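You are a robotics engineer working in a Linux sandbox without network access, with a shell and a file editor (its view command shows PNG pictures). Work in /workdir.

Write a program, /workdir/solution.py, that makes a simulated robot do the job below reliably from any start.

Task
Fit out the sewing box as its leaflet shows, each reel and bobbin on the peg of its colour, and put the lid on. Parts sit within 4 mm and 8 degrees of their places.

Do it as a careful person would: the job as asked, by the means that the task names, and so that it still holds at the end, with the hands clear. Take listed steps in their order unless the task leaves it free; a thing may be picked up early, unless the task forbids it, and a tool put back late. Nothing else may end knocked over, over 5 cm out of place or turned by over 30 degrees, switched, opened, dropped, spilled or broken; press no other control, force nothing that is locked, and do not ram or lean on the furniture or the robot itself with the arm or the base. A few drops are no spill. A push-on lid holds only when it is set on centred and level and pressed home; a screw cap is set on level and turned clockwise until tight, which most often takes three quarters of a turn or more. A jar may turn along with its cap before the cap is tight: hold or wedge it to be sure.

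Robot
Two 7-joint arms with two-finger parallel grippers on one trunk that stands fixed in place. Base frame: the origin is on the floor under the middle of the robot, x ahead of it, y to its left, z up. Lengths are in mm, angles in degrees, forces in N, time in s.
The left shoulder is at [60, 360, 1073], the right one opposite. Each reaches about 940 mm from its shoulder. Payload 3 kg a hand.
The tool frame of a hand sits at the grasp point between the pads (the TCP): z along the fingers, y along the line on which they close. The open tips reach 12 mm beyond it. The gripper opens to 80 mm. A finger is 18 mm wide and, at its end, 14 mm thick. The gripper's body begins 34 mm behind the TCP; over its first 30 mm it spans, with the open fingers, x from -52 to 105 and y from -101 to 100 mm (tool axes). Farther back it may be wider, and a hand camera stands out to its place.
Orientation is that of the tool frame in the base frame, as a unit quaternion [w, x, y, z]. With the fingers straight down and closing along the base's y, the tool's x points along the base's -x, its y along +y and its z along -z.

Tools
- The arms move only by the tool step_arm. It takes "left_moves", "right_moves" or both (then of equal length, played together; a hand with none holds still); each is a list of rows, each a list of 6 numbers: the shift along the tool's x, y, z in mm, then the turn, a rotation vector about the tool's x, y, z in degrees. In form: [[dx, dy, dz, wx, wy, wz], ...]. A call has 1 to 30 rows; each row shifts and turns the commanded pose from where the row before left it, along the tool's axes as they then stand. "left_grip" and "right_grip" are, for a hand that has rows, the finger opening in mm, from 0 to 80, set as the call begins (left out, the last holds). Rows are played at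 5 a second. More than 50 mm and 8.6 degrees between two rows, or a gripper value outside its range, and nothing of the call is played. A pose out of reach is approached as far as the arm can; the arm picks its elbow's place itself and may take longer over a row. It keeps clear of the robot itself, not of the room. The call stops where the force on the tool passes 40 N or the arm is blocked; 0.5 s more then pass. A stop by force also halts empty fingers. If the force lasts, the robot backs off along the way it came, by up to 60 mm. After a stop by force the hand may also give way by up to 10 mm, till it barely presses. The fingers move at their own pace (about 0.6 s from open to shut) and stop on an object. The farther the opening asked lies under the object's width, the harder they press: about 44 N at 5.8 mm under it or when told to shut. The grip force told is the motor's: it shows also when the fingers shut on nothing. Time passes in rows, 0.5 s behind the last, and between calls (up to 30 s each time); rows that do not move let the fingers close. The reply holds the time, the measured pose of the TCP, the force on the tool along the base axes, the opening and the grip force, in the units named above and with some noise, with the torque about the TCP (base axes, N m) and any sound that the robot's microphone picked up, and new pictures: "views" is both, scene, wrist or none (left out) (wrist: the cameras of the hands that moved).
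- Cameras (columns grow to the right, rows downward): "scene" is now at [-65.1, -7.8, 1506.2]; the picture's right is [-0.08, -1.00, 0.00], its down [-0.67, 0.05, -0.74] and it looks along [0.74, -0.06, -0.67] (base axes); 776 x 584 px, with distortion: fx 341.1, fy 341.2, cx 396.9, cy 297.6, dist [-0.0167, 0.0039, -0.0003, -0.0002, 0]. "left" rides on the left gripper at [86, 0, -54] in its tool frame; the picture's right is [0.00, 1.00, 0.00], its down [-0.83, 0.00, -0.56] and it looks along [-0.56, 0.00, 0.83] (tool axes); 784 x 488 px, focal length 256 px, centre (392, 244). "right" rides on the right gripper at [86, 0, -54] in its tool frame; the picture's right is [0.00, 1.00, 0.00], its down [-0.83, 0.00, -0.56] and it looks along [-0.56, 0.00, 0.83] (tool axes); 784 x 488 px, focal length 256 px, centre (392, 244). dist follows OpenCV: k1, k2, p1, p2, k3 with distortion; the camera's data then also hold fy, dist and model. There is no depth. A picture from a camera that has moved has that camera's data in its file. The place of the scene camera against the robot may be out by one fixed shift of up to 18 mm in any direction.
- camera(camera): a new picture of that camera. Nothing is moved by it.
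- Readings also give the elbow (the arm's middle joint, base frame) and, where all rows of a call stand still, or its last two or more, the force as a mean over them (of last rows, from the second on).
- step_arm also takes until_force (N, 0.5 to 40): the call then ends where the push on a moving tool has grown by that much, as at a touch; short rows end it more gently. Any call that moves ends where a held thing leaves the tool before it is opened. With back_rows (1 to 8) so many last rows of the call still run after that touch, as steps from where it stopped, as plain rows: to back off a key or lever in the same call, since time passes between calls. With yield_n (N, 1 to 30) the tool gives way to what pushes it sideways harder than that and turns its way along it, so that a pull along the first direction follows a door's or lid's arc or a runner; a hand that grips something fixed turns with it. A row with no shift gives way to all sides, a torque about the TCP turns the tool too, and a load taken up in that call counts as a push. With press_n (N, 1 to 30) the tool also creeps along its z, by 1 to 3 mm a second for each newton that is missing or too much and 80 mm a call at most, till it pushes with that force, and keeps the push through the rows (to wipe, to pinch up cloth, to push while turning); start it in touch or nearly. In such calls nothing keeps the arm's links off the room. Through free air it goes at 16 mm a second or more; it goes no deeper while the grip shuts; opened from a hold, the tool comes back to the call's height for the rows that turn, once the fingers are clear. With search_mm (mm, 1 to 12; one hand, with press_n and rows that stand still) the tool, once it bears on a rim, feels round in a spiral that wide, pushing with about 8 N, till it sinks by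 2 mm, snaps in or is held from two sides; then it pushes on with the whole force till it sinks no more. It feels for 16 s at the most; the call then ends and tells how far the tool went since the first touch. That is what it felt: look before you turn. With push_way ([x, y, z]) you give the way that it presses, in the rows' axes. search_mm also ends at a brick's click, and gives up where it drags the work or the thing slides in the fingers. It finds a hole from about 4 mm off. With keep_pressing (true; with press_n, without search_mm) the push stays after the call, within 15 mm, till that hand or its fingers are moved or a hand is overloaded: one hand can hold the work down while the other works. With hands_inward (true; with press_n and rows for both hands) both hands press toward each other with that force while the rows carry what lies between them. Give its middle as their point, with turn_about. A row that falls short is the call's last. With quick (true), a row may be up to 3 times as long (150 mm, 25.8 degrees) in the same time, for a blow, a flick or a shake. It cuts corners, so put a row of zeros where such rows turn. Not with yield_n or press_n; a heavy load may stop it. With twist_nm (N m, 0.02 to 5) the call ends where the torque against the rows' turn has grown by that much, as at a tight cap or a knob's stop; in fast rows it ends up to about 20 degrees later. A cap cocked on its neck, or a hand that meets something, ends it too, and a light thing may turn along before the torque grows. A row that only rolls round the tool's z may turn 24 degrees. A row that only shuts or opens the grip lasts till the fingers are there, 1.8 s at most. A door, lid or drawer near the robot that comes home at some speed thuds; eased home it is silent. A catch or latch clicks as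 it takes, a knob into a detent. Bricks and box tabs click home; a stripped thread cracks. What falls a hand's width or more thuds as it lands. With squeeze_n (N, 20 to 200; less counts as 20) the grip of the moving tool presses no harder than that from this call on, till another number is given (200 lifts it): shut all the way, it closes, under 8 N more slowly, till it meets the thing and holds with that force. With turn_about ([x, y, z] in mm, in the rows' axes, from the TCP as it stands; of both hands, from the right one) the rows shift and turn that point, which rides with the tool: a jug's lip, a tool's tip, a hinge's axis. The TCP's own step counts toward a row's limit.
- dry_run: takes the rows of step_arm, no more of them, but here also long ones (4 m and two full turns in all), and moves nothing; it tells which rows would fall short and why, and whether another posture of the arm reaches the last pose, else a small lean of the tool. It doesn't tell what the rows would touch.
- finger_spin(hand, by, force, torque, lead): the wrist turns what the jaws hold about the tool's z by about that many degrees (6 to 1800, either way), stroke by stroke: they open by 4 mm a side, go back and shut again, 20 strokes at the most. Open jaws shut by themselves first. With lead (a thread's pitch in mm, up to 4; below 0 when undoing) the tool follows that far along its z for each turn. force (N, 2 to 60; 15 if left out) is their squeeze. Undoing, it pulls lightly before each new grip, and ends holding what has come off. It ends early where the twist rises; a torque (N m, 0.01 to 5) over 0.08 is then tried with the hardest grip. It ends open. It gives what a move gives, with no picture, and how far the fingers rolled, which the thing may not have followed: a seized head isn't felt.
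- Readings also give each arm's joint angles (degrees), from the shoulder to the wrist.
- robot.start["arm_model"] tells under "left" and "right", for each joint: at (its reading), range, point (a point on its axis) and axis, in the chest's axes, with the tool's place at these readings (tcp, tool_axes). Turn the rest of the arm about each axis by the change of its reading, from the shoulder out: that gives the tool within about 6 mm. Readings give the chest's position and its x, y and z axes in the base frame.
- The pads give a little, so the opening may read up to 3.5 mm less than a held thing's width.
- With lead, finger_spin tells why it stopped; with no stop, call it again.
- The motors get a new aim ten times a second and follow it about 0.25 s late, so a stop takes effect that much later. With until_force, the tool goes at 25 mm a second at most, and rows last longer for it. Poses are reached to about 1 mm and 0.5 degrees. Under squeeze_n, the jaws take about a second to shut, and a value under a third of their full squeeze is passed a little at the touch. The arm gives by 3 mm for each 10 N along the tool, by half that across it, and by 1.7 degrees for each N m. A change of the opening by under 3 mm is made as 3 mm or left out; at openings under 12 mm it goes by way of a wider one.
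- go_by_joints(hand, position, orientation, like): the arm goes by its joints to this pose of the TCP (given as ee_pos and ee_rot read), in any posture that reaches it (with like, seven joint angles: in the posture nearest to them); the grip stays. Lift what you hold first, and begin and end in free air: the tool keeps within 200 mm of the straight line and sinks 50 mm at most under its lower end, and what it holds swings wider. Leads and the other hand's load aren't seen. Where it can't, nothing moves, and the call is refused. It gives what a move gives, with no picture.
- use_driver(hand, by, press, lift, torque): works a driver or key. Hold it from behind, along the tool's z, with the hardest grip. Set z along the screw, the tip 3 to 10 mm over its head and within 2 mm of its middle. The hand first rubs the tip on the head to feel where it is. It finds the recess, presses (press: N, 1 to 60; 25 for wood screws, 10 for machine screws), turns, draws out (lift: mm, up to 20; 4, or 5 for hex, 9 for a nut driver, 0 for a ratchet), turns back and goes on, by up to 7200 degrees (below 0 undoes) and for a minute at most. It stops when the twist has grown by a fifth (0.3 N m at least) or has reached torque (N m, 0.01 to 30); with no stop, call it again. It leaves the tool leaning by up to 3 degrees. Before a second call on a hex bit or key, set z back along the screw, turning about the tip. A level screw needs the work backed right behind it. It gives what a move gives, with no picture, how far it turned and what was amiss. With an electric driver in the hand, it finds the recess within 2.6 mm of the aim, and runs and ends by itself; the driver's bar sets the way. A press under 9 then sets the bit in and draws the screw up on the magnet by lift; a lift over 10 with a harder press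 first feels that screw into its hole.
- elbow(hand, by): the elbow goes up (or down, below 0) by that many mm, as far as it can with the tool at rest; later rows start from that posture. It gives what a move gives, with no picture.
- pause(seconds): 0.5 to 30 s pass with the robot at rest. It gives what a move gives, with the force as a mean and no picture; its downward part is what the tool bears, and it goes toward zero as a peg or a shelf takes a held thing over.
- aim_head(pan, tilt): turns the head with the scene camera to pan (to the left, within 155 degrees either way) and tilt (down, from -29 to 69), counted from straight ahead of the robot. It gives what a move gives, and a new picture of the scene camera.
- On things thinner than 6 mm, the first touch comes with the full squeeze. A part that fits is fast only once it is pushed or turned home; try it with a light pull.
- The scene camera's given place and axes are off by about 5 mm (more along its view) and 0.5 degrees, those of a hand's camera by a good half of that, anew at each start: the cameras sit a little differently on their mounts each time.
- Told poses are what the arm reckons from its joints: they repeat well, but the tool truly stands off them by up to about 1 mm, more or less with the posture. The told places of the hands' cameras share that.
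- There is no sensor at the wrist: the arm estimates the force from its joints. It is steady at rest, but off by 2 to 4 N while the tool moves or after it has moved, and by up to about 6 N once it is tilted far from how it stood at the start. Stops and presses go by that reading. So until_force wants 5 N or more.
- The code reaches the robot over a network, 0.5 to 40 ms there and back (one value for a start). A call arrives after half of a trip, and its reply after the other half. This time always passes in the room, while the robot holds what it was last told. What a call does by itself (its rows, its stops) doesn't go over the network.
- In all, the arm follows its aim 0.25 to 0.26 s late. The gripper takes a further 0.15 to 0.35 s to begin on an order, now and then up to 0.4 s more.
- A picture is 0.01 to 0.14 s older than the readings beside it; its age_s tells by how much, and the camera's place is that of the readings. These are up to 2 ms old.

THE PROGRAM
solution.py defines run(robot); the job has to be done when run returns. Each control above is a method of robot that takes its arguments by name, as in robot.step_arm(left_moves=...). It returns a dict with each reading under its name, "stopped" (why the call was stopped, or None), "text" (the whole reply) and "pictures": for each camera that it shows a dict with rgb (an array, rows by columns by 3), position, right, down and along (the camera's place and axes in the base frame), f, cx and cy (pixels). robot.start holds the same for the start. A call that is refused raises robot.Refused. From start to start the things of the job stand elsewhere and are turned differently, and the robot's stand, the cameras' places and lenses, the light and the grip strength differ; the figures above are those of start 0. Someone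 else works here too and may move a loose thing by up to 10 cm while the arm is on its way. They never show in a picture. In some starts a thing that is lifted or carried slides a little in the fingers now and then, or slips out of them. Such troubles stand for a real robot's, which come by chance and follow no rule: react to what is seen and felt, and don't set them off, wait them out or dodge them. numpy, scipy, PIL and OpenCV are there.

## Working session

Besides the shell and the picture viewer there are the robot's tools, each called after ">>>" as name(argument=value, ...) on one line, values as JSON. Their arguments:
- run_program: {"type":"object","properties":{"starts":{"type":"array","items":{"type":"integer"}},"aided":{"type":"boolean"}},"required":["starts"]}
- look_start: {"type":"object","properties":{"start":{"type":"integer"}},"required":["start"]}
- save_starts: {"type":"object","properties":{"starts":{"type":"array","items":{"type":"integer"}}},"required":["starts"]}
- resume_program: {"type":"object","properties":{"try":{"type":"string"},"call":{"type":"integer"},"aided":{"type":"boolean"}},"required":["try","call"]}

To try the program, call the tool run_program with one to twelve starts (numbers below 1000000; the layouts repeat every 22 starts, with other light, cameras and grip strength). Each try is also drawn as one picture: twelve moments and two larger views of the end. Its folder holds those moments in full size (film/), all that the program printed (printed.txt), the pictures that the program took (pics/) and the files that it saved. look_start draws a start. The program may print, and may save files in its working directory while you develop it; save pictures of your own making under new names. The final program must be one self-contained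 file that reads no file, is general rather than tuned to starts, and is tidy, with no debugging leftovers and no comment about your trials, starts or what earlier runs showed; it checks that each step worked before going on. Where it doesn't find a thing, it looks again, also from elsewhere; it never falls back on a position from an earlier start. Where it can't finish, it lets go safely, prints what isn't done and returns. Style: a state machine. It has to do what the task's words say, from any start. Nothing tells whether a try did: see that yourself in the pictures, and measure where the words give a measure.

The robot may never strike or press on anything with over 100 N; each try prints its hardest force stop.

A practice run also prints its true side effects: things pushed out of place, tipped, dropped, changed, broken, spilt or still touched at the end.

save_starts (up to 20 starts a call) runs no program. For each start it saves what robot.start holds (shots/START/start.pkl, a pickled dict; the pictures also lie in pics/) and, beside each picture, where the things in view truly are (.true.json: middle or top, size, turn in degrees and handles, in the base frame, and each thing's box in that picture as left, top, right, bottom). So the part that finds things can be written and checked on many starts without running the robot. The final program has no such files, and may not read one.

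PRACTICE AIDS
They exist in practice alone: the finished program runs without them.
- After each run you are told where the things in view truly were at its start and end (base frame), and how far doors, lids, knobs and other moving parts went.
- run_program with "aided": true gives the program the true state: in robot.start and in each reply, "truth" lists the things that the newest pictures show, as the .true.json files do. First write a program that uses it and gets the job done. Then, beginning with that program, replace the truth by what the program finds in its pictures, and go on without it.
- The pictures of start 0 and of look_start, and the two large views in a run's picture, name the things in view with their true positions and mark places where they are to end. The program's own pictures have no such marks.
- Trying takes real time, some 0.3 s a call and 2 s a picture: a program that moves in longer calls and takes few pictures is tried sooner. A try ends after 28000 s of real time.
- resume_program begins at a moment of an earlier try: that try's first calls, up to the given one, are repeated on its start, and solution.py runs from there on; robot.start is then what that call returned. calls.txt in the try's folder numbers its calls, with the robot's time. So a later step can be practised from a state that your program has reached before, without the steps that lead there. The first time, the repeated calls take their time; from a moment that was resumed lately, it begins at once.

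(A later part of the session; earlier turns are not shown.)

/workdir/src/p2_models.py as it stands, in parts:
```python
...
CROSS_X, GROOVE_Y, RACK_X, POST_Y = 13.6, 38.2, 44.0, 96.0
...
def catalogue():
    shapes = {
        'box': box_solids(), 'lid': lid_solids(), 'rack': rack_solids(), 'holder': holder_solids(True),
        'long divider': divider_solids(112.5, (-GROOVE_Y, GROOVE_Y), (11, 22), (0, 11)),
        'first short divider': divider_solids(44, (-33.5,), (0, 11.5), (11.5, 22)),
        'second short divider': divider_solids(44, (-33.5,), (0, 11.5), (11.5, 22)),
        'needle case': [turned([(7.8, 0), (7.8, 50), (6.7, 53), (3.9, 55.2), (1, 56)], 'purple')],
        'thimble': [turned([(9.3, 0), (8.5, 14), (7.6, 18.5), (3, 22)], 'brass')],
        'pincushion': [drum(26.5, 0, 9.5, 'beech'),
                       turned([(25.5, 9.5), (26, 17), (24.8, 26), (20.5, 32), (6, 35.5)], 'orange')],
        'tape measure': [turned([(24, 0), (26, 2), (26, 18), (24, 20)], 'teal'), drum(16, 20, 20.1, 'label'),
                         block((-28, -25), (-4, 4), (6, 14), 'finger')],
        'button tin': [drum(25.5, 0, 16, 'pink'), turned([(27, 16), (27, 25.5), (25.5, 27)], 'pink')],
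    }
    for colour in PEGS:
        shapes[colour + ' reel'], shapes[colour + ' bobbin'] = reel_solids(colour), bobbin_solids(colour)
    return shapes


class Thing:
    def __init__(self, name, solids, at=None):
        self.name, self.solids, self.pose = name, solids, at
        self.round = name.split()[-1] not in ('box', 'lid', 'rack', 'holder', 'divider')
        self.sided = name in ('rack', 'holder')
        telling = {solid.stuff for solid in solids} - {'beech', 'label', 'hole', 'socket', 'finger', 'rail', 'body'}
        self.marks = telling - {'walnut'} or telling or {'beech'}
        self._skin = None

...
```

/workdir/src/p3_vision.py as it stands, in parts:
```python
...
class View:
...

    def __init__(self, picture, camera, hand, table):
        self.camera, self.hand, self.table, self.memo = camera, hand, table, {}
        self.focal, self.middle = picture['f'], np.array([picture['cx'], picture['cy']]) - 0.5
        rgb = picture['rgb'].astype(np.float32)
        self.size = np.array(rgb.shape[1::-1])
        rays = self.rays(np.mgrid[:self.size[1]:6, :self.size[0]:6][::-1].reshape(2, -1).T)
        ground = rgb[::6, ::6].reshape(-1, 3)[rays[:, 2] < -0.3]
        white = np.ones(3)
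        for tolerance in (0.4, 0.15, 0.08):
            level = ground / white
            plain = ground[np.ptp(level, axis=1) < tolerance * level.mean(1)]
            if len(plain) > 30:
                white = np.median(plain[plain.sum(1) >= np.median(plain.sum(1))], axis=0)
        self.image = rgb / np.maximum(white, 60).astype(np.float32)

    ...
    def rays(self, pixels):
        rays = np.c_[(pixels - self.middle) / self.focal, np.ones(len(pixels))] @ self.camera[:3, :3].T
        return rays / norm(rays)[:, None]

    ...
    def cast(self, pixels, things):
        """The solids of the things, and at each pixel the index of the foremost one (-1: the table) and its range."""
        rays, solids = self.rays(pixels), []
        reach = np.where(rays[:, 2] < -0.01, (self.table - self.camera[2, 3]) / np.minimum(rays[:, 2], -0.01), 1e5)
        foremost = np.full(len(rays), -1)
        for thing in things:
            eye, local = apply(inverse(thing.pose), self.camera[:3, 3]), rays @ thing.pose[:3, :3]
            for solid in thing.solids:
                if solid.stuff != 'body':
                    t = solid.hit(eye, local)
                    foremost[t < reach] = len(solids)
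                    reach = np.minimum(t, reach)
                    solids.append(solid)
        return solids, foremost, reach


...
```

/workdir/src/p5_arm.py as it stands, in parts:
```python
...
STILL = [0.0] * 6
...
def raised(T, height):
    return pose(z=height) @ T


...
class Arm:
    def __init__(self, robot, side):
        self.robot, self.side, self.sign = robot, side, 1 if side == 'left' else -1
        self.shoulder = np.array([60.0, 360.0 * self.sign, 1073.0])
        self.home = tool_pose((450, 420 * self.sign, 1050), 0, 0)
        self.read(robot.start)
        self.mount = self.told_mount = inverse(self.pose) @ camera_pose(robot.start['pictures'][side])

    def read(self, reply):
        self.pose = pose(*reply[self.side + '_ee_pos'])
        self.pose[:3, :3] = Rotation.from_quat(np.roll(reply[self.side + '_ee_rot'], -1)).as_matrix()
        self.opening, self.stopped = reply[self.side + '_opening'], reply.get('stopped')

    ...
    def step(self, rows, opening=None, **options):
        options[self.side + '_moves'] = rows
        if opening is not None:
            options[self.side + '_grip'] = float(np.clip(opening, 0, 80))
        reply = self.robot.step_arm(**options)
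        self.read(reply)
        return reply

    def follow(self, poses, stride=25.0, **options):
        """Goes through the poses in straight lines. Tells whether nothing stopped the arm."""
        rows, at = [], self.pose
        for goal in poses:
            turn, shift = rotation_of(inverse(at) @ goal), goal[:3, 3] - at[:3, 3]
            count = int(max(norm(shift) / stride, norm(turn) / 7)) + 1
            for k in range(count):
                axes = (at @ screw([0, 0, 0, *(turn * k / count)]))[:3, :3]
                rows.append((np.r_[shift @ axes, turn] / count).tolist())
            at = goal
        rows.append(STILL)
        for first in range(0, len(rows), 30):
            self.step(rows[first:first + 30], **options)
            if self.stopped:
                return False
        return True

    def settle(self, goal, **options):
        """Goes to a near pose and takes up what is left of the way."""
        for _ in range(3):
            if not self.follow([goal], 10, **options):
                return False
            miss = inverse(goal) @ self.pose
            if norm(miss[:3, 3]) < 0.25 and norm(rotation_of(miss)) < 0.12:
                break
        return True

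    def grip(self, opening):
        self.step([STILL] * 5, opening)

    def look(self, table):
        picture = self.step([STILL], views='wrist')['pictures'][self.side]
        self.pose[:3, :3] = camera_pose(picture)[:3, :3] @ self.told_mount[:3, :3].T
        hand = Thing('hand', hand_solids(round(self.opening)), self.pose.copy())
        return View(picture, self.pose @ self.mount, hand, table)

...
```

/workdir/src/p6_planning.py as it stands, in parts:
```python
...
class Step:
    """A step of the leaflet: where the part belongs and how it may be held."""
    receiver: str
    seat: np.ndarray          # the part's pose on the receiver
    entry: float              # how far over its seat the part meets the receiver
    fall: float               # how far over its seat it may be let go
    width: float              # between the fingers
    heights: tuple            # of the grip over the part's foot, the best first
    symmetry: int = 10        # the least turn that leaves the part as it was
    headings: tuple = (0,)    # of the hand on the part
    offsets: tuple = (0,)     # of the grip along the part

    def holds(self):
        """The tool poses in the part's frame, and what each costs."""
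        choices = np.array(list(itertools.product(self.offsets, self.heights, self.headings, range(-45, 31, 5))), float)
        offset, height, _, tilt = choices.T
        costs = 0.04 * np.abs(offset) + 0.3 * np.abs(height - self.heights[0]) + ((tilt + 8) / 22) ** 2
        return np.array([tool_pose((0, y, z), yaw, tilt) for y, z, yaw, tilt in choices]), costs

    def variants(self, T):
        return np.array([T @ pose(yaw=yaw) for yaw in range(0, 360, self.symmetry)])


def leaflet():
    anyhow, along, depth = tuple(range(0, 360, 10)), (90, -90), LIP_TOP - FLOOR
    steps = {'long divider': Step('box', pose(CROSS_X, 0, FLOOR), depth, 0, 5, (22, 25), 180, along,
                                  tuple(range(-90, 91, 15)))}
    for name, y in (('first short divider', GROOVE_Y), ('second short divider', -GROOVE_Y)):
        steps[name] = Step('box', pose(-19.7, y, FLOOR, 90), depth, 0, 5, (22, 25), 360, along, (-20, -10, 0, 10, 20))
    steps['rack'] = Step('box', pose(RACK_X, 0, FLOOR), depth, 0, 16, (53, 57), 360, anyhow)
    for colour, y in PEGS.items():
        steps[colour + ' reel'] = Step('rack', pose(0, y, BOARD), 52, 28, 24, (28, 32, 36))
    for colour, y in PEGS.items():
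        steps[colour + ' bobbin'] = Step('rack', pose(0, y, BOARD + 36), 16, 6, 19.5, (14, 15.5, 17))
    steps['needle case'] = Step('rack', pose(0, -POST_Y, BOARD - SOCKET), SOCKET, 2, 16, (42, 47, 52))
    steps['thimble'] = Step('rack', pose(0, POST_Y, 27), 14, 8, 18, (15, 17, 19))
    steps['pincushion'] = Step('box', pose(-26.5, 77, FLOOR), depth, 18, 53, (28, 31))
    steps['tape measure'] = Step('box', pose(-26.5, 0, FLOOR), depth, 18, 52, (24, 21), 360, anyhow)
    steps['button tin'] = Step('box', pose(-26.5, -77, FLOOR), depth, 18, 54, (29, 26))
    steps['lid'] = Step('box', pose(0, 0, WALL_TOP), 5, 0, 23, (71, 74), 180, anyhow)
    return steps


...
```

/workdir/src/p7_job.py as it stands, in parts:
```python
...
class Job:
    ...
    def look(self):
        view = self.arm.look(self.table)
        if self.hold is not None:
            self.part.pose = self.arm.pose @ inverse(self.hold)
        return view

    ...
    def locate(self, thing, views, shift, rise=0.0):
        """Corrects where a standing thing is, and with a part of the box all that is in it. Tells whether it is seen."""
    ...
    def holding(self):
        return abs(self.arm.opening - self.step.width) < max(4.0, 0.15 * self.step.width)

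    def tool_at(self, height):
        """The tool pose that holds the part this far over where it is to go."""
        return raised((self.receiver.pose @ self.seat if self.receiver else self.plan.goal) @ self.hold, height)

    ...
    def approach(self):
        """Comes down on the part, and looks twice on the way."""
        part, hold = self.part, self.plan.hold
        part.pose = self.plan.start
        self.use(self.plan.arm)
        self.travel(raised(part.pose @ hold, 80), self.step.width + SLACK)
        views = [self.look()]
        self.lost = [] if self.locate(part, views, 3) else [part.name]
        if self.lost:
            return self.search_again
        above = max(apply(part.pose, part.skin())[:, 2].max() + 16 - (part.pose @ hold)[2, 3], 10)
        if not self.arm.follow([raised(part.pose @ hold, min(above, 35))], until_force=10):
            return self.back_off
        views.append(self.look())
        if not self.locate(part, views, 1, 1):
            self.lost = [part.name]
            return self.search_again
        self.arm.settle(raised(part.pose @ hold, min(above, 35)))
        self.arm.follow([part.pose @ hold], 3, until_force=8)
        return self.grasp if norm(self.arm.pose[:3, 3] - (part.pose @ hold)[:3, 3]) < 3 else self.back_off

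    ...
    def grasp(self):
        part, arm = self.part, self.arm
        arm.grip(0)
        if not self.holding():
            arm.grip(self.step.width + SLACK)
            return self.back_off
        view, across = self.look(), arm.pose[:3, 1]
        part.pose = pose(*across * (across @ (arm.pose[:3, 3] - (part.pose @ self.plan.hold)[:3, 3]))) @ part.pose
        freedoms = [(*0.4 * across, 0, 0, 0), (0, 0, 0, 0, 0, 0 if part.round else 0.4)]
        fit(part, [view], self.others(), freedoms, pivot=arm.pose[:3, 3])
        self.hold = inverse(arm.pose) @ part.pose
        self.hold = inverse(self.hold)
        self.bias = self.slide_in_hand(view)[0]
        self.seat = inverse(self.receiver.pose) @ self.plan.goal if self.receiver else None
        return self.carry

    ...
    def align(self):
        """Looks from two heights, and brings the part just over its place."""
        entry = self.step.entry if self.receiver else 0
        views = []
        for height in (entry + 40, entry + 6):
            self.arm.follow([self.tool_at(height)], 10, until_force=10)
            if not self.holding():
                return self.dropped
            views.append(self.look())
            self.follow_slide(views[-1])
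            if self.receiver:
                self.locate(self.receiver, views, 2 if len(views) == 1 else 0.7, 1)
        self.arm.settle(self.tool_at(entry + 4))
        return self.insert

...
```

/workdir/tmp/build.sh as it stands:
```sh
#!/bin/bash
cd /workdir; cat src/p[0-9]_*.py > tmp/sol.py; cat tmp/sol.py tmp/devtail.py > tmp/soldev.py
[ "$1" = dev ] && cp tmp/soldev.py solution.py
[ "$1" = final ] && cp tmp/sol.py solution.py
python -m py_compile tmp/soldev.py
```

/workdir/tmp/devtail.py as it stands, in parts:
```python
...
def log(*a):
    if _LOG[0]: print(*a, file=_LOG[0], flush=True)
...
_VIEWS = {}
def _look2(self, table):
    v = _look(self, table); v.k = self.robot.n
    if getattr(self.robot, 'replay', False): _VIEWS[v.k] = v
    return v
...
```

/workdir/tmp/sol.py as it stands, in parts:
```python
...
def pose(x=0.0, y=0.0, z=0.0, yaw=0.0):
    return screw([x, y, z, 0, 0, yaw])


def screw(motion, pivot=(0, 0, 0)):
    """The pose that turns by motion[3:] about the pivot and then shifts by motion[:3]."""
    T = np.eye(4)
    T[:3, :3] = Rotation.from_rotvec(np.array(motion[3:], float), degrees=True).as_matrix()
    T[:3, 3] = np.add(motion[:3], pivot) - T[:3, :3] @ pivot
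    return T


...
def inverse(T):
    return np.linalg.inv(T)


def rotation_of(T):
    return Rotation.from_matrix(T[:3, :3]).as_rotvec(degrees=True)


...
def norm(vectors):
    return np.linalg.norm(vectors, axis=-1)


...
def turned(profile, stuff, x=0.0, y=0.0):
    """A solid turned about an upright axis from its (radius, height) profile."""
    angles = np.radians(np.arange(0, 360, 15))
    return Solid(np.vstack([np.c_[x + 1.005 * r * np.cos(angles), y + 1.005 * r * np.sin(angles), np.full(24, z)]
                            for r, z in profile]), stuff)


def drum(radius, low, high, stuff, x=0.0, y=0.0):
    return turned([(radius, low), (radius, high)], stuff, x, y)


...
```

View /workdir/tmp/a.png

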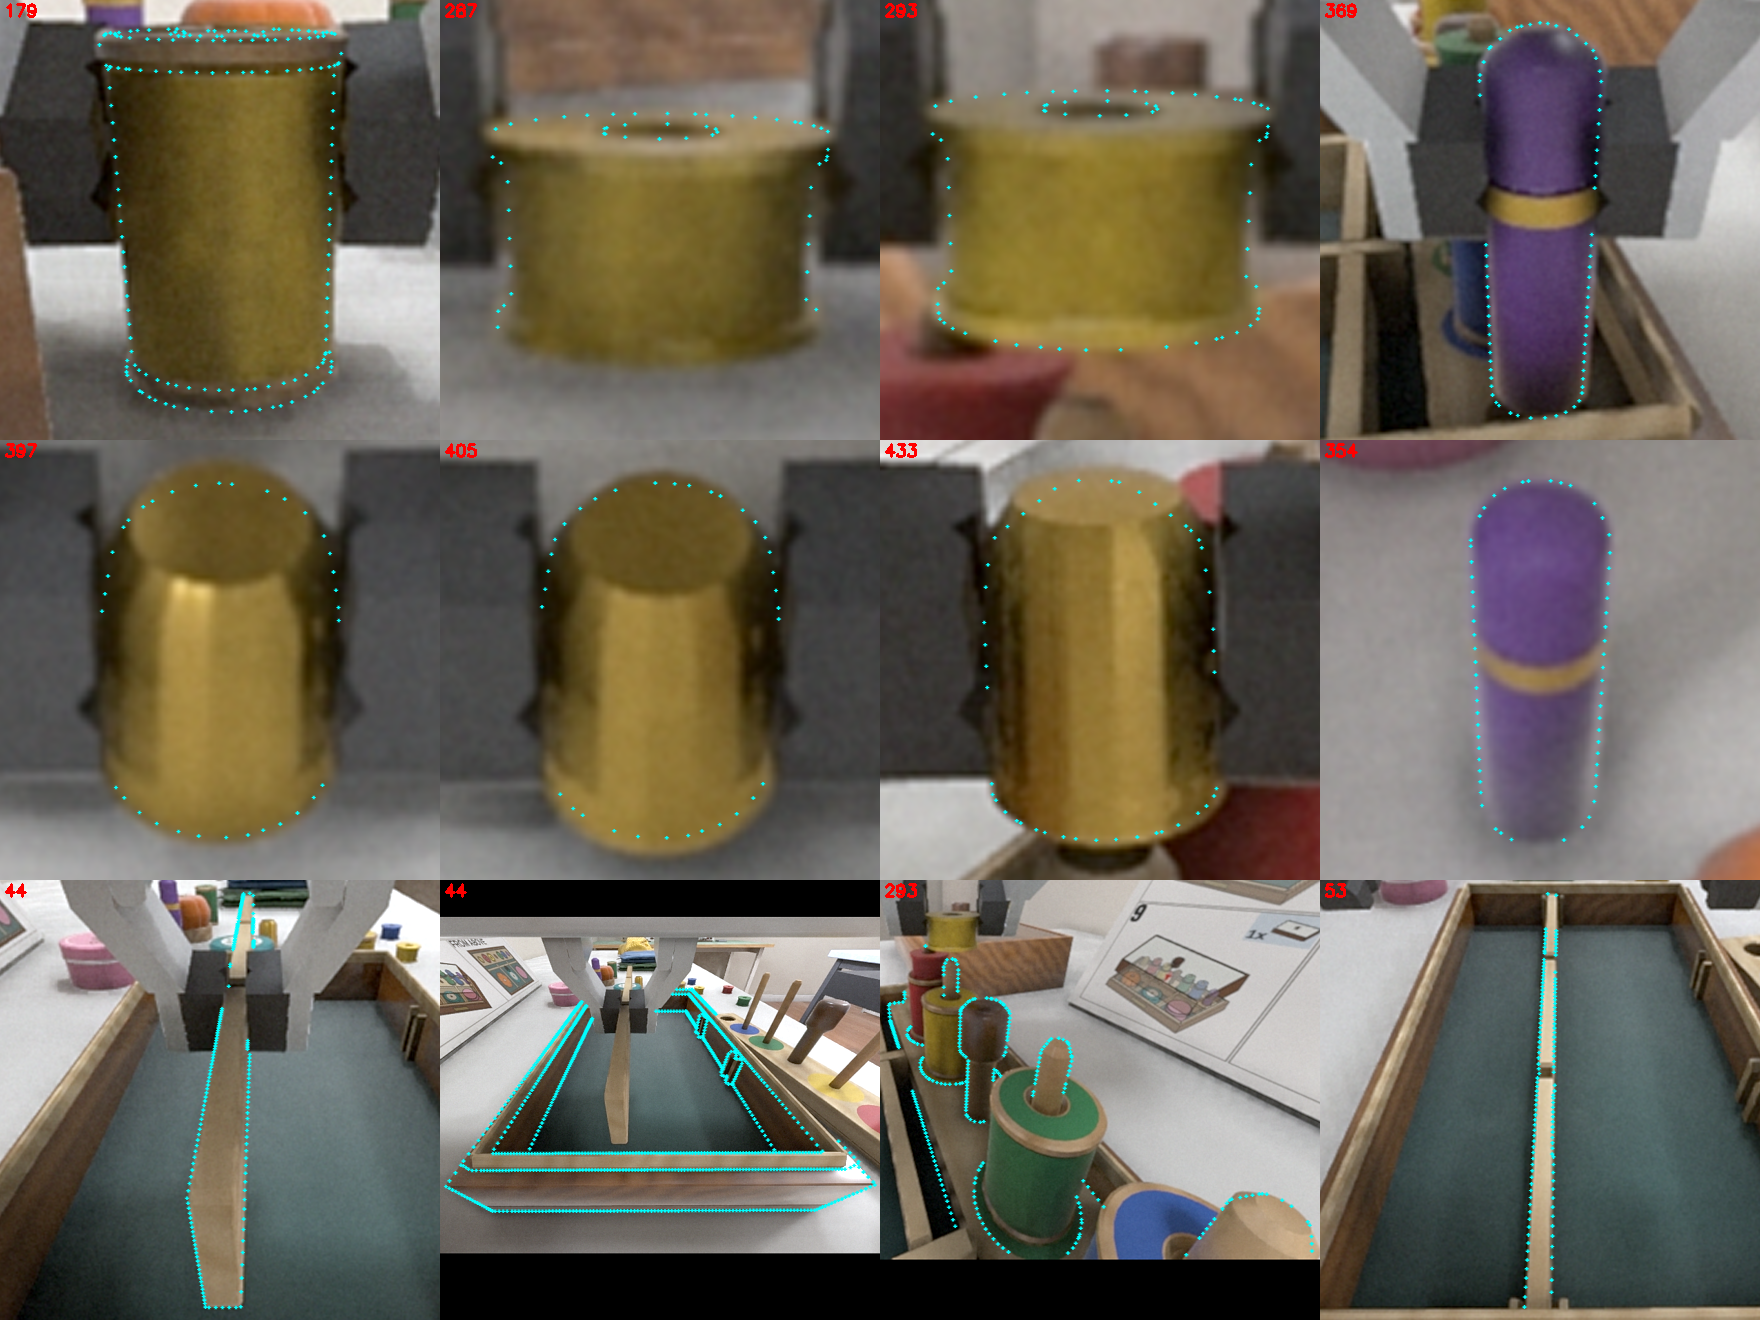

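```bash
cd /workdir && cat > tmp/ed.py <<'E'
def sub(path, *pairs):
    p='/workdir/src/'+path; s=open(p).read()
    for a,b in zip(pairs[::2],pairs[1::2]):
        assert s.count(a)>=1, (path, a[:70])
        s=s.replace(a,b)
    open(p,'w').write(s)
E
cd tmp; python - <<'E'
from ed import sub
sub('p3_vision.py',
"def __init__(self, picture, camera, hand, table):\n        self.camera, self.hand, self.table, self.memo = camera, hand, table, {}",
"def __init__(self, picture, camera, hand):\n        self.camera, self.hand, self.memo = camera, hand, {}",
"""        reach = np.where(rays[:, 2] < -0.01, (self.table - self.camera[2, 3]) / np.minimum(rays[:, 2], -0.01), 1e5)
        foremost = np.full(len(rays), -1)
""","""        foremost, reach = np.full(len(rays), -1), np.full(len(rays), np.inf)
""")
sub('p2_models.py',
"""[turned([(7.8, 0), (7.8, 50), (6.7, 53), (3.9, 55.2), (1, 56)], 'purple')]""",
"""[turned([(7.8, 0), (7.8, 50), (6.7, 53), (3.9, 55.2), (1, 56)], 'purple'),
                        drum(8, 36, 39, 'brass')]""",
"""[turned([(9.3, 0), (8.5, 14), (7.6, 18.5), (3, 22)], 'brass')]""",
"""[drum(9.5, 0, 2, 'brass'), turned([(9, 2), (8.6, 14), (7.8, 19), (6.4, 22)], 'brass')]""",
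"        self.marks = telling - {'walnut'} or telling or {'beech'}","        self.marks = telling - {'walnut', 'brass'} or telling or {'beech'}")
sub('p5_arm.py',
"""        self.read(robot.start)
""","""        self.read(robot.start)
        self.aim = self.pose.copy()
""",
"""        reply = self.robot.step_arm(**options)
        self.read(reply)
        return reply
""","""        reply = self.robot.step_arm(**options)
        self.read(reply)
        for row in rows:
            self.aim = self.aim @ screw(row)
        miss = inverse(self.aim) @ self.pose
        trust = 1.0 if self.stopped or 'out of reach' in reply['text'] else 0.25
        self.aim = self.aim @ screw(trust * np.r_[miss[:3, 3], rotation_of(miss)])
        return reply
""",
"rows, at = [], self.pose","rows, at = [], self.aim",
'''    def settle(self, goal, **options):
        """Goes to a near pose and takes up what is left of the way."""
        for _ in range(3):
            if not self.follow([goal], 10, **options):
                return False
            miss = inverse(goal) @ self.pose
            if norm(miss[:3, 3]) < 0.25 and norm(rotation_of(miss)) < 0.12:
                break
        return True

    def grip(self, opening):
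        self.step([STILL] * 5, opening)

    def look(self, table):''','''    def grip(self, opening, **options):
        self.step([STILL] * 6, opening, **options)

    def look(self):''',
"hand, table)","hand)")
sub('p6_planning.py',
"""    offsets: tuple = (0,)     # of the grip along the part
""","""    offsets: tuple = (0,)     # of the grip along the part
    squeeze: float = 200.0
""",
"depth, 18, 53, (28, 31))","depth, 18, 53, (28, 31), squeeze=20)",
"pose(0, POST_Y, 27), 14","pose(0, POST_Y, 28), 13")
sub('p7_job.py',
"self.arm.look(self.table)","self.arm.look()",
"abs(self.arm.opening - self.step.width) < max(4.0, 0.15 * self.step.width)","0.6 * self.step.width - 1 < self.arm.opening < self.step.width + 4",
"""        if not self.locate(part, views, 1, 1):
""","""        if not (self.locate(copy.copy(part), views[-1:], 1) and self.locate(part, views, 1, 1)):
""",
"        self.arm.settle(raised(part.pose @ hold, min(above, 35)))\n","        self.arm.follow([raised(part.pose @ hold, min(above, 35) - 3)])\n",
"arm.grip(0)","arm.grip(0, squeeze_n=self.step.squeeze)",
"""        self.hold = inverse(arm.pose) @ part.pose
        self.hold = inverse(self.hold)
""","""        self.hold = inverse(part.pose) @ arm.pose
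""",
"self.arm.settle(self.tool_at(entry + 4))","self.arm.follow([self.tool_at(entry + 3)])")
E
sed -i 's/^def _look2(self, table):/def _look2(self):/; s/v = _look(self, table)/v = _look(self)/' devtail.py
sed -i 's/,740\.)/)/g' dev.py; ./build.sh dev; grep -n "View(" dev.py
```

```text
21:        w=View(pic,T,Thing('hand',hs(rd[h+'_opening']),toolT(rd,h)))
52:    vs=[View(r[4],Z@N,None) for r in E if r[2][side+'_opening']>79];H=Thing('hand',hand_solids(80),Z.copy())
60:        w=View(pic,T@M,Thing('hand',hs(rd[h+'_opening']),T));w.side=h;w.tag=tag;w.rd=rd;w.k=k;V.append(w)
```

>>> run_program(starts=[24,26,27,28,31,37])

```text
start 24: the program ran to its end; ended at 1066 s after 512 calls; force stops 0; side effects: none; picture: runs/012_start24/film.png
truly, at the start (base frame, mm): long divider middle [711.0, 285.0, 755.0], turned -94.0 degrees; short divider middle [643.0, 290.0, 755.0], turned -94.0 degrees; short divider middle [677.0, 287.0, 755.0], turned -94.0 degrees; peg rack middle [637.0, 86.0, 773.0], turned -80.0 degrees; cotton reel middle [838.0, -277.0, 758.0], turned 85.0 degrees; plastic bobbin middle [667.0, -231.0, 746.0], turned 86.0 degrees; cotton reel middle [667.0, -165.0, 758.0], turned 89.0 degrees; plastic bobbin middle [657.0, -336.0, 746.0], turned 68.0 degrees; cotton reel middle [729.0, -395.0, 758.0], turned 61.0 degrees; plastic bobbin middle [689.0, -111.0, 746.0], turned 100.0 degrees; cotton reel middle [721.0, -243.0, 758.0], turned 110.0 degrees; plastic bobbin middle [597.0, -219.0, 746.0], turned 107.0 degrees; brass thimble middle [672.0, -295.0, 751.0], turned 109.0 degrees; needle case middle [787.0, -357.0, 768.0], turned 123.0 degrees; felt pincushion middle [846.0, -340.0, 758.0], turned -95.0 degrees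; round tape measure middle [791.0, -179.0, 750.0], turned -85.0 degrees
truly, at the end (base frame, mm): long divider middle [779.0, -11.0, 759.0], turned 90.0 degrees; short divider middle [747.0, -49.0, 759.0], turned 0.0 degrees; short divider middle [747.0, 28.0, 759.0], turned 0.0 degrees; peg rack middle [811.0, -10.0, 781.0], turned -90.0 degrees; cotton reel middle [812.0, 53.0, 780.0], turned 173.0 degrees; plastic bobbin middle [812.0, 53.0, 804.0], turned 155.0 degrees; cotton reel middle [812.0, 21.0, 780.0], turned 119.0 degrees; plastic bobbin middle [812.0, 21.0, 804.0], turned 67.0 degrees; cotton reel middle [812.0, -42.0, 780.0], turned 81.0 degrees; plastic bobbin middle [811.0, -42.0, 804.0], turned 160.0 degrees; cotton reel middle [812.0, -74.0, 780.0], turned 126.0 degrees; plastic bobbin middle [811.0, -74.0, 804.0], turned 116.0 degrees; brass thimble middle [812.0, 86.0, 787.0], turned 19.0 degrees; needle case middle [811.0, -106.0, 780.0], turned 143.0 degrees; felt pincushion middle [739.0, 67.0, 766.0], turned -35.0 degrees; round tape measure middle [739.0, -10.0, 758.0], turned -89.0 degrees
Stopped, the lid would not go in. Not done: lid.

start 26: the program ran to its end; ended at 663 s after 345 calls; force stops 0; side effects: none; picture: runs/012_start26/film.png
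truly, at the start (base frame, mm): long divider middle [696.0, 258.0, 755.0], turned -83.0 degrees; short divider middle [629.0, 249.0, 755.0], turned -83.0 degrees; short divider middle [663.0, 254.0, 755.0], turned -83.0 degrees; peg rack middle [610.0, -34.0, 773.0], turned -100.0 degrees; cotton reel middle [721.0, -304.0, 758.0], turned 58.0 degrees; plastic bobbin middle [590.0, -190.0, 746.0], turned 67.0 degrees; cotton reel middle [682.0, -78.0, 758.0], turned 110.0 degrees; plastic bobbin middle [695.0, -362.0, 746.0], turned 88.0 degrees; cotton reel middle [752.0, -387.0, 758.0], turned 108.0 degrees; plastic bobbin middle [748.0, -231.0, 746.0], turned 79.0 degrees; cotton reel middle [701.0, -248.0, 758.0], turned 67.0 degrees; plastic bobbin middle [643.0, -299.0, 746.0], turned 73.0 degrees; brass thimble middle [683.0, -177.0, 751.0], turned 118.0 degrees; needle case middle [805.0, -329.0, 768.0], turned 112.0 degrees; felt pincushion middle [921.0, -298.0, 758.0], turned -87.0 degrees; round tape measure middle [823.0, -205.0, 750.0], turned -110.0 degrees
truly, at the end (base frame, mm): long divider middle [780.0, -9.0, 759.0], turned -90.0 degrees; short divider middle [747.0, -47.0, 759.0], turned 0.0 degrees; short divider middle [747.0, 30.0, 759.0], turned 0.0 degrees; peg rack middle [811.0, -9.0, 781.0], turned -90.0 degrees; cotton reel middle [811.0, 55.0, 780.0], turned -161.0 degrees; plastic bobbin middle [811.0, 55.0, 804.0], turned 107.0 degrees; cotton reel middle [812.0, 23.0, 780.0], turned -40.0 degrees; plastic bobbin middle [811.0, 24.0, 804.0], turned 108.0 degrees; cotton reel middle [810.0, -41.0, 780.0], turned 128.0 degrees; plastic bobbin middle [811.0, -40.0, 804.0], turned 68.0 degrees; cotton reel middle [811.0, -72.0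, 780.0], turned 86.0 degrees; plastic bobbin middle [811.0, -73.0, 804.0], turned 92.0 degrees; brass thimble middle [683.0, -177.0, 751.0], turned 118.0 degrees; needle case middle [807.0, -116.0, 782.0], turned 135.0 degrees; felt pincushion middle [921.0, -298.0, 758.0], turned -87.0 degrees; round tape measure middle [823.0, -205.0, 750.0], turned -110.0 degrees
Stopped, the needle case would not go in. Not done: needle case, thimble, pincushion, tape measure, button tin, lid.

start 27: the program ran to its end; ended at 981 s after 505 calls; force stops 0; side effects: none; picture: runs/012_start27/film.png
truly, at the start (base frame, mm): long divider middle [679.0, 250.0, 755.0], turned -82.0 degrees; short divider middle [611.0, 241.0, 755.0], turned -82.0 degrees; short divider middle [645.0, 245.0, 755.0], turned -82.0 degrees; peg rack middle [620.0, 6.0, 773.0], turned -88.0 degrees; cotton reel middle [745.0, -343.0, 758.0], turned 91.0 degrees; plastic bobbin middle [614.0, -247.0, 746.0], turned 88.0 degrees; cotton reel middle [674.0, -116.0, 758.0], turned 91.0 degrees; plastic bobbin middle [617.0, -356.0, 746.0], turned 104.0 degrees; cotton reel middle [716.0, -298.0, 758.0], turned 101.0 degrees; plastic bobbin middle [629.0, -192.0, 746.0], turned 99.0 degrees; cotton reel middle [699.0, -205.0, 758.0], turned 69.0 degrees; plastic bobbin middle [663.0, -267.0, 746.0], turned 104.0 degrees; brass thimble middle [772.0, -301.0, 751.0], turned 95.0 degrees; needle case middle [826.0, -355.0, 768.0], turned 65.0 degrees; felt pincushion middle [848.0, -291.0, 758.0], turned -101.0 degrees; round tape measure middle [781.0, -208.0, 750.0], turned -81.0 degrees
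truly, at the end (base frame, mm): long divider middle [777.0, -10.0, 759.0], turned -90.0 degrees; short divider middle [744.0, -48.0, 759.0], turned 0.0 degrees; short divider middle [745.0, 29.0, 759.0], turned 0.0 degrees; peg rack middle [808.0, -10.0, 781.0], turned -90.0 degrees; cotton reel middle [809.0, 55.0, 780.0], turned 88.0 degrees; plastic bobbin middle [809.0, 54.0, 804.0], turned 78.0 degrees; cotton reel middle [809.0, 23.0, 780.0], turned 21.0 degrees; plastic bobbin middle [808.0, 22.0, 804.0], turned 114.0 degrees; cotton reel middle [809.0, -41.0, 780.0], turned 111.0 degrees; plastic bobbin middle [808.0, -41.0, 804.0], turned 99.0 degrees; cotton reel middle [808.0, -73.0, 780.0], turned 78.0 degrees; plastic bobbin middle [808.0, -74.0, 804.0], turned 124.0 degrees; brass thimble middle [809.0, 87.0, 787.0], turned 114.0 degrees; needle case middle [808.0, -105.0, 780.0], turned 86.0 degrees; felt pincushion middle [737.0, 68.0, 766.0], turned -52.0 degrees; round tape measure middle [737.0, -10.0, 758.0], turned -89.0 degrees
Stopped, the lid would not go in. Not done: lid.

start 28: the program ran to its end; ended at 255 s after 125 calls; force stops 0; side effects: none; picture: runs/012_start28/film.png
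truly, at the start (base frame, mm): long divider middle [697.0, 272.0, 755.0], turned -81.0 degrees; short divider middle [630.0, 261.0, 755.0], turned -81.0 degrees; short divider middle [663.0, 267.0, 755.0], turned -81.0 degrees; peg rack middle [678.0, -27.0, 773.0], turned -80.0 degrees; cotton reel middle [698.0, -293.0, 758.0], turned 81.0 degrees; plastic bobbin middle [593.0, -261.0, 746.0], turned 115.0 degrees; cotton reel middle [576.0, -82.0, 758.0], turned 87.0 degrees; plastic bobbin middle [727.0, -402.0, 746.0], turned 85.0 degrees; cotton reel middle [702.0, -348.0, 758.0], turned 102.0 degrees; plastic bobbin middle [653.0, -202.0, 746.0], turned 120.0 degrees; cotton reel middle [608.0, -136.0, 758.0], turned 102.0 degrees; plastic bobbin middle [768.0, -371.0, 746.0], turned 68.0 degrees; brass thimble middle [712.0, -218.0, 751.0], turned 65.0 degrees; needle case middle [784.0, -327.0, 768.0], turned 54.0 degrees; felt pincushion middle [904.0, -327.0, 758.0], turned -102.0 degrees; round tape measure middle [773.0, -187.0, 750.0], turned -110.0 degrees
truly, at the end (base frame, mm): long divider middle [778.0, -9.0, 759.0], turned -91.0 degrees; short divider middle [630.0, 261.0, 755.0], turned -81.0 degrees; short divider middle [746.0, 30.0, 765.0], turned -1.0 degrees; peg rack middle [634.0, -9.0, 773.0], turned -80.0 degrees; cotton reel middle [698.0, -293.0, 758.0], turned 81.0 degrees; plastic bobbin middle [593.0, -261.0, 746.0], turned 115.0 degrees; cotton reel middle [576.0, -82.0, 758.0], turned 87.0 degrees; plastic bobbin middle [727.0, -402.0, 746.0], turned 85.0 degrees; cotton reel middle [702.0, -348.0, 758.0], turned 102.0 degrees; plastic bobbin middle [653.0, -202.0, 746.0], turned 120.0 degrees; cotton reel middle [608.0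, -136.0, 758.0], turned 102.0 degrees; plastic bobbin middle [768.0, -371.0, 746.0], turned 68.0 degrees; brass thimble middle [712.0, -218.0, 751.0], turned 65.0 degrees; needle case middle [784.0, -327.0, 768.0], turned 54.0 degrees; felt pincushion middle [904.0, -327.0, 758.0], turned -102.0 degrees; round tape measure middle [773.0, -187.0, 750.0], turned -110.0 degrees
Stopped, the first short divider would not go in. Not done: first short divider, second short divider, rack, red reel, yellow reel, green reel, blue reel, red bobbin, yellow bobbin, green bobbin, blue bobbin, needle case, thimble, pincushion, tape measure, button tin, lid.

start 31: the program ran to its end; ended at 132 s after 67 calls; force stops 0; side effects: none; picture: runs/012_start31/film.png
truly, at the start (base frame, mm): long divider middle [681.0, 236.0, 755.0], turned -111.0 degrees; short divider middle [618.0, 261.0, 755.0], turned -111.0 degrees; short divider middle [649.0, 248.0, 755.0], turned -111.0 degrees; peg rack middle [630.0, -5.0, 773.0], turned -101.0 degrees; cotton reel middle [590.0, -236.0, 758.0], turned 74.0 degrees; plastic bobbin middle [683.0, -313.0, 746.0], turned 80.0 degrees; cotton reel middle [691.0, -170.0, 758.0], turned 94.0 degrees; plastic bobbin middle [592.0, -362.0, 746.0], turned 76.0 degrees; cotton reel middle [773.0, -391.0, 758.0], turned 67.0 degrees; plastic bobbin middle [592.0, -153.0, 746.0], turned 57.0 degrees; cotton reel middle [682.0, -257.0, 758.0], turned 115.0 degrees; plastic bobbin middle [577.0, -309.0, 746.0], turned 88.0 degrees; brass thimble middle [844.0, -292.0, 751.0], turned 121.0 degrees; needle case middle [738.0, -298.0, 768.0], turned 94.0 degrees; felt pincushion middle [941.0, -303.0, 758.0], turned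 -65.0 degrees; round tape measure middle [773.0, -222.0, 750.0], turned -109.0 degrees
truly, at the end (base frame, mm): long divider middle [776.0, -13.0, 773.0], turned -90.0 degrees; short divider middle [617.0, 261.0, 755.0], turned -111.0 degrees; short divider middle [649.0, 248.0, 755.0], turned -111.0 degrees; peg rack middle [630.0, -5.0, 773.0], turned -101.0 degrees; cotton reel middle [590.0, -236.0, 758.0], turned 74.0 degrees; plastic bobbin middle [683.0, -313.0, 746.0], turned 80.0 degrees; cotton reel middle [691.0, -170.0, 758.0], turned 94.0 degrees; plastic bobbin middle [592.0, -362.0, 746.0], turned 76.0 degrees; cotton reel middle [773.0, -391.0, 758.0], turned 67.0 degrees; plastic bobbin middle [592.0, -153.0, 746.0], turned 57.0 degrees; cotton reel middle [682.0, -257.0, 758.0], turned 115.0 degrees; plastic bobbin middle [577.0, -309.0, 746.0], turned 88.0 degrees; brass thimble middle [844.0, -292.0, 751.0], turned 121.0 degrees; needle case middle [738.0, -298.0, 768.0], turned 94.0 degrees; felt pincushion middle [941.0, -303.0, 758.0], turned -65.0 degrees; round tape measure middle [773.0, -222.0, 750.0], turned -109.0 degrees
Stopped, the long divider would not go in. Not done: long divider, first short divider, second short divider, rack, red reel, yellow reel, green reel, blue reel, red bobbin, yellow bobbin, green bobbin, blue bobbin, needle case, thimble, pincushion, tape measure, button tin, lid.

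start 37: the program ran to its end; ended at 442 s after 226 calls; force stops 0; side effects: none; picture: runs/012_start37/film.png
truly, at the start (base frame, mm): long divider middle [656.0, 188.0, 755.0], turned -82.0 degrees; short divider middle [588.0, 179.0, 755.0], turned -82.0 degrees; short divider middle [622.0, 184.0, 755.0], turned -82.0 degrees; peg rack middle [647.0, -136.0, 773.0], turned -62.0 degrees; cotton reel middle [591.0, -293.0, 758.0], turned 78.0 degrees; plastic bobbin middle [693.0, -422.0, 746.0], turned 109.0 degrees; cotton reel middle [700.0, -287.0, 758.0], turned 99.0 degrees; plastic bobbin middle [632.0, -458.0, 746.0], turned 95.0 degrees; cotton reel middle [689.0, -469.0, 758.0], turned 79.0 degrees; plastic bobbin middle [645.0, -342.0, 746.0], turned 123.0 degrees; cotton reel middle [690.0, -373.0, 758.0], turned 90.0 degrees; plastic bobbin middle [747.0, -411.0, 746.0], turned 86.0 degrees; brass thimble middle [854.0, -342.0, 751.0], turned 83.0 degrees; needle case middle [785.0, -420.0, 768.0], turned 74.0 degrees; felt pincushion middle [864.0, -401.0, 758.0], turned -75.0 degrees; round tape measure middle [778.0, -295.0, 750.0], turned -62.0 degrees
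truly, at the end (base frame, mm): long divider middle [779.0, -111.0, 759.0], turned -90.0 degrees; short divider middle [747.0, -149.0, 759.0], turned 0.0 degrees; short divider middle [747.0, -73.0, 759.0], turned 0.0 degrees; peg rack middle [811.0, -110.0, 781.0], turned -90.0 degrees; cotton reel middle [812.0, -46.0, 780.0], turned 88.0 degrees; plastic bobbin middle [692.0, -422.0, 746.0], turned 108.0 degrees; cotton reel middle [812.0, -78.0, 780.0], turned 118.0 degrees; plastic bobbin middle [632.0, -458.0, 746.0], turned 95.0 degrees; cotton reel middle [717.0, -455.0, 752.0], turned 35.0 degrees; plastic bobbin middle [645.0, -342.0, 746.0], turned 123.0 degrees; cotton reel middle [690.0, -373.0, 758.0], turned 90.0 degrees; plastic bobbin middle [747.0, -411.0, 746.0], turned 86.0 degrees; brass thimble middle [854.0, -342.0, 751.0], turned 83.0 degrees; needle case middle [785.0, -420.0, 768.0], turned 74.0 degrees; felt pincushion middle [864.0, -401.0, 758.0], turned -75.0 degrees; round tape measure middle [778.0, -295.0, 750.0], turned -62.0 degrees
Stopped, not found: green reel. Not done: green reel, blue reel, red bobbin, yellow bobbin, green bobbin, blue bobbin, needle case, thimble, pincushion, tape measure, button tin, lid.
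```

```bash
cd /workdir/runs; cat > ../tmp/lg.sh <<'E'
#!/bin/bash
# lg.sh dir from-pattern nlines [skip]
n=$(grep -n -- "$2" $1/log.txt | sed -n "${4:-1}p" | cut -d: -f1)
sed -n "$n,$((n+$3))p" $1/log.txt | grep -v "'views'" | sed "s/'until_force': /uf/; s/stopped in row/row/; s/ ([a-z]* hand): the force on the tool changed//; s/  */ /g; s/\[ /[/g; s/ \]/]/g" | cut -c1-150
E
chmod +x ../tmp/lg.sh; for s in 24 26 27 28 31 37; do echo "== $s"; awk '/^STATE/{st=$2" "$3" "$4" "$5} /STOP|OUT_OF/{print st, $1}' 012_start$s/log.txt | tr '\n' ';'; echo; done; ../tmp/lg.sh 012_start24 "approach lid" 62
```

```text
== 24
insert long divider  #46;insert second short divider #91;
== 26
insert needle case  #335;insert needle case  #342;
== 27
insert first short divider #67;
== 28
insert long divider  #76;insert first short divider #98;insert first short divider #106;insert first short divider #114;insert first short divider #122;
== 31
insert long divider  #43;insert long divider  #50;insert long divider  #57;insert long divider  #64;
== 37
insert long divider  #43;insert first short divider #74;insert first short divider #82;carry green reel  #202;
STATE approach lid
 plan left cost 1.4 fall 0.0 pick [-172.9 -20.] 684 place [179.81 -20.] 654 hold [0. 0. 71.] to box
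 #455 r 25 {'right_grip': 80.0} t874 [449.8, -418.8, 1051.2] F [-0.1, -0.2, -0.1] o 79.9 
 #456 l 30 {'left_grip': 33.0} t880 [857.7, 286.7, 903.0] F [2.7, 0.6, 0.3] o 33.5 
 #457 l 3 {'left_grip': 33.0} t881 [884.7, 278.3, 892.0] F [0.4, 0.5, 1.6] o 33.5 
 fit lid [458] sup 0.45 at [885.93 277.77 741.16] d [0.63 0.03 0.] [0. 0. -0.09]
STATE search_again lid
 #459 l 30 {'left_grip': 80.0} t889 [740.5, 338.0, 900.3] F [0.7, 0.1, 0.4] o 79.9 
 #461 l 13 {'left_grip': 80.0} t892 [740.4, 238.2, 900.8] F [1.7, 0.4, 1.8] o 79.9 
 search lid (array([885.2, 277.4, 741.2]), np.float64(-173.0), 0) 0.85
STATE choose lid
STATE approach lid
 plan left cost 1.4 fall 0.0 pick [-173.01 -20.] 684 place [179.81 -20.] 654 hold [0. 0. 71.] to box
 #463 l 30 {'left_grip': 33.0} t902 [846.3, 266.7, 894.1] F [2.3, 0.2, 1.2] o 32.7 
 #464 l 12 {'left_grip': 33.0} t905 [886.0, 277.1, 892.3] F [-0.3, -0.3, 0.0] o 32.7 
 fit lid [465] sup 0.39 at [886.23 277.8 741.16] d [1.02 0.42 0.] [0. 0. -0.02]
STATE search_again lid
 #466 l 30 {'left_grip': 80.0} t913 [740.4, 338.4, 900.2] F [0.6, 0.4, 1.9] o 79.9 
 #468 l 13 {'left_grip': 80.0} t917 [740.2, 237.0, 899.9] F [2.8, 0.8, -0.4] o 79.9 
 search lid (array([885.3, 277.6, 741.2]), np.float64(7.0), 0) 0.87
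STATE choose lid
STATE approach lid
 plan left cost 1.4 fall 0.0 pick [-173.01 -20.] 684 place [179.81 -20.] 654 hold [0. 0. 71.] to box
 #470 l 30 {'left_grip': 33.0} t927 [846.9, 266.6, 894.1] F [1.5, -0.2, 1.7] o 32.9 
 #471 l 12 {'left_grip': 33.0} t930 [885.5, 277.8, 892.1] F [2.0, 1.3, 0.2] o 32.9 
 fit lid [472] sup 0.37 at [886.08 277.57 741.16] d [0.78 -0.03 0.] [0. 0. -0.]
STATE search_again lid
 #473 l 30 {'left_grip': 80.0} t937 [739.9, 337.8, 900.1] F [0.3, 0.7, 0.7] o 79.9 
 #475 l 13 {'left_grip': 80.0} t941 [740.0, 237.2, 900.5] F [0.4, -0.9, 0.7] o 79.9 
 search lid (array([885.1, 278.1, 741.2]), np.float64(-173.0), 0) 0.90
STATE choose lid
STATE approach lid
 plan left cost 1.4 fall 0.0 pick [-162.97 -20.] 687 place [-170.19 -20.] 660 hold [0. 0. 71.] to box
 #477 l 30 {'left_grip': 33.0} t951 [852.0, 269.6, 894.7] F [2.3, 1.1, -0.1] o 33.2 
 #478 l 10 {'left_grip': 33.0} t953 [885.3, 277.9, 892.9] F [2.8, 0.4, 0.9] o 33.2 
 fit lid [479] sup 0.44 at [886.15 277.76 741.16] d [1.1 -0.33 0.] [0. 0. -0.02]
STATE search_again lid
 #480 l 28 {'left_grip': 80.0} t960 [739.9, 338.8, 899.8] F [1.1, -0.6, 0.4] o 79.9 
 #482 l 13 {'left_grip': 80.0} t964 [740.3, 237.8, 899.9] F [1.0, 0.1, 0.4] o 79.9 
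 search lid (array([885.1, 277.3, 741.2]), np.float64(-173.0), 0) 0.83
STATE choose lid
STATE approach lid
 plan left cost 1.4 fall 0.0 pick [-162.95 -20.] 687 place [-170.19 -20.] 660 hold [0. 0. 71.] to box
 #484 l 30 {'left_grip': 33.0} t974 [851.7, 267.8, 894.4] F [-1.4, 1.3, 0.4] o 33.5 
 #485 l 10 {'left_grip': 33.0} t977 [885.1, 276.8, 891.6] F [1.3, 1.8, 0.0] o 33.5 
 fit lid [486] sup 0.43 at [885.96 277.59 741.16] d [0.82 0.29 0.] [0. 0. -0.05]
STATE search_again lid
 #487 l 28 {'left_grip': 80.0} t984 [739.9, 336.9, 900.4] F [0.8, -0.1, 1.1] o 79.9 
 #489 l 13 {'left_grip': 80.0} t988 [739.8, 236.8, 899.9] F [1.1, 1.5, 3.4] o 79.9 
```

```bash
cd /workdir/runs; ../tmp/lg.sh 012_start31 "approach long" 66
```

```text
STATE approach long divider
 plan right cost 3.7 fall 0.0 pick [68.68 15.] 686 place [90.05 15.] 676 hold [0. -60. 22.] to box
 #27 r 13 {'right_grip': 15.0} t69 [659.6, 180.2, 846.9] F [0.5, -0.7, 0.0] o 15.4 
 fit long divider [28] sup 0.83 at [680.6 236.1 744.22] d [-0.76 -0.04 0.] [0. 0. 0.23]
 #29 r 4 {uf10} t73 [659.0, 180.1, 782.1] F [1.4, 0.6, 0.1] o 15.4 
 fit long divider [30] sup 0.92 at [680.68 235.88 744.22] d [0.08 -0.22 0.] [0. 0. 0.04]
 fit long divider [28, 30] sup 0.86 at [680.59 235.76 744.49] d [-0.01 -0.33 0.27] [0. 0. 0.03]
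 #31 r 2 t75 [658.8, 180.4, 779.9] F [0.0, 0.8, -1.1] o 15.4 
 #32 r 6 {uf8} t77 [658.6, 180.3, 766.5] F [0.2, 0.5, 0.2] o 15.4 
STATE grasp long divider
 #33 r 6 {'squeeze_n': 200.0, 'right_grip': 0.0} t79 [658.8, 180.2, 766.6] F [1.2, 0.3, 0.3] o 4.3 
 fit long divider [34] sup 0.77 at [680.05 235.97 744.49] d [-0.2 0.08 0.] [0. 0. 0.14]
 fit long divider [34] sup 0.77 at [680.02 235.6 742.42] d [-0.02 -0.37 -2.07] [-0.95 0.45 -0.07]
STATE carry long divider
 #35 r 5 t81 [658.9, 180.5, 781.5] F [0.0, 0.2, -1.7] o 3.5 
 #36 r 4 t83 [658.7, 180.7, 815.4] F [-0.2, 0.7, -1.8] o 3.5 
 #37 r 16 t86 [776.2, -69.3, 836.8] F [0.5, 0.7, -0.1] o 3.5 
STATE align long divider
 #38 r 2 {uf10} t88 [776.2, -69.1, 836.7] F [0.5, 0.8, 0.0] o 3.5 
 fit long divider [39] sup 0.29 at [776.02 -9.53 814.62] d [0.16 -0.02 -0.08] [0.07 -0.01 0.05]
 fit box [39] sup 0.79 at [762.06 -10.26 740.17] d [-0.47 -1.12 0.81] [0. 0. -0.09]
 #40 r 5 {uf10} t90 [775.7, -69.6, 803.8] F [1.0, 0.9, 1.3] o 3.5 
 fit long divider [41] sup 0.25 at [775.2 -10.1 781.34] d [-0.07 -0.04 -0.21] [0.05 0. 0.14]
 fit box [39, 41] sup 0.75 at [761.94 -10.11 739.87] d [-0.12 0.15 -0.31] [0. 0. -0.02]
 #42 r 2 t92 [775.6, -69.4, 801.5] F [1.2, 2.6, 4.5] o 3.5 
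STATE insert long divider
 #43 r 10 {uf7} t94 [776.0, -69.6, 801.6] F [1.7, 0.5, 0.8] o 3.5 STOP row 4 
 #44 r 5 t95 [775.2, -69.4, 811.1] F [1.8, 1.1, -1.8] o 3.5 
STATE align long divider
 #45 r 4 {uf10} t97 [775.6, -70.1, 837.0] F [1.9, 0.7, -0.5] o 3.5 
 fit long divider [46] sup 0.26 at [775.83 -10.25 815.26] d [0.34 0.09 0.63] [0.38 -0.01 -0.03]
 fit box [46] sup 0.78 at [761.85 -9.69 740.23] d [-0.09 0.43 0.37] [0. 0. 0.11]
 #47 r 5 {uf10} t100 [775.2, -69.2, 803.2] F [-0.1, -0.1, -0.6] o 3.5 
 fit long divider [48] sup 0.27 at [775.13 -9.6 780.8] d [-0.07 0.04 -0.24] [0.26 -0.04 0.18]
 fit box [46, 48] sup 0.74 at [761.84 -9.78 739.76] d [-0.01 -0.09 -0.47] [0. 0. -0.08]
 #49 r 2 t102 [775.6, -69.8, 801.6] F [-0.1, 0.4, 2.8] o 3.5 
STATE insert long divider
 #50 r 10 {uf7} t103 [775.9, -69.9, 801.6] F [1.5, 1.1, 0.2] o 3.5 STOP row 5 
 #51 r 5 t105 [774.9, -69.3, 811.5] F [0.7, 0.5, -0.6] o 3.5 
STATE align long divider
 #52 r 4 {uf10} t106 [775.1, -69.0, 836.5] F [0.0, -0.1, -0.3] o 3.5 
 fit long divider [53] sup 0.25 at [775.12 -9.03 815.12] d [0.46 0.11 0.52] [0.39 -0.03 -0.17]
 fit box [53] sup 0.75 at [761.74 -9.01 739.99] d [-0.1 0.77 0.23] [0. 0. 0.]
 #54 r 5 {uf10} t109 [775.5, -69.5, 803.0] F [0.3, 0.7, 0.2] o 3.5 
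 fit long divider [55] sup 0.33 at [775.15 -9.57 780.84] d [-0.12 0.19 -0.21] [0.67 0.04 0.09]
 fit box [53, 55] sup 0.66 at [761.96 -9.83 739.78] d [0.22 -0.83 -0.21] [0. 0. 0.08]
 #56 r 2 t111 [775.6, -68.9, 801.5] F [-0.2, 1.1, 3.3] o 3.5 
STATE insert long divider
 #57 r 10 {uf7} t113 [775.9, -68.8, 801.5] F [-0.5, 1.3, 1.7] o 3.5 STOP row 5 
 #58 r 5 t114 [775.7, -68.7, 811.1] F [-0.1, 0.2, -0.7] o 3.5 
STATE align long divider
 #59 r 4 {uf10} t116 [775.9, -69.6, 836.8] F [0.0, 0.9, -0.7] o 3.5 
 fit long divider [60] sup 0.24 at [775.62 -10.09 814.1] d [0. -0.06 -0.32] [0.02 -0.04 0.09]
 fit box [60] sup 0.76 at [761.9 -9.87 740.13] d [-0.06 -0.03 0.35] [0. 0. -0.]
 #61 r 5 {uf10} t119 [775.7, -69.6, 802.6] F [0.8, -0.2, 0.3] o 3.5 
 fit long divider [62] sup 0.28 at [775.36 -10.13 779.94] d [-0.09 0.03 -0.58] [0.27 -0.07 0.16]
```

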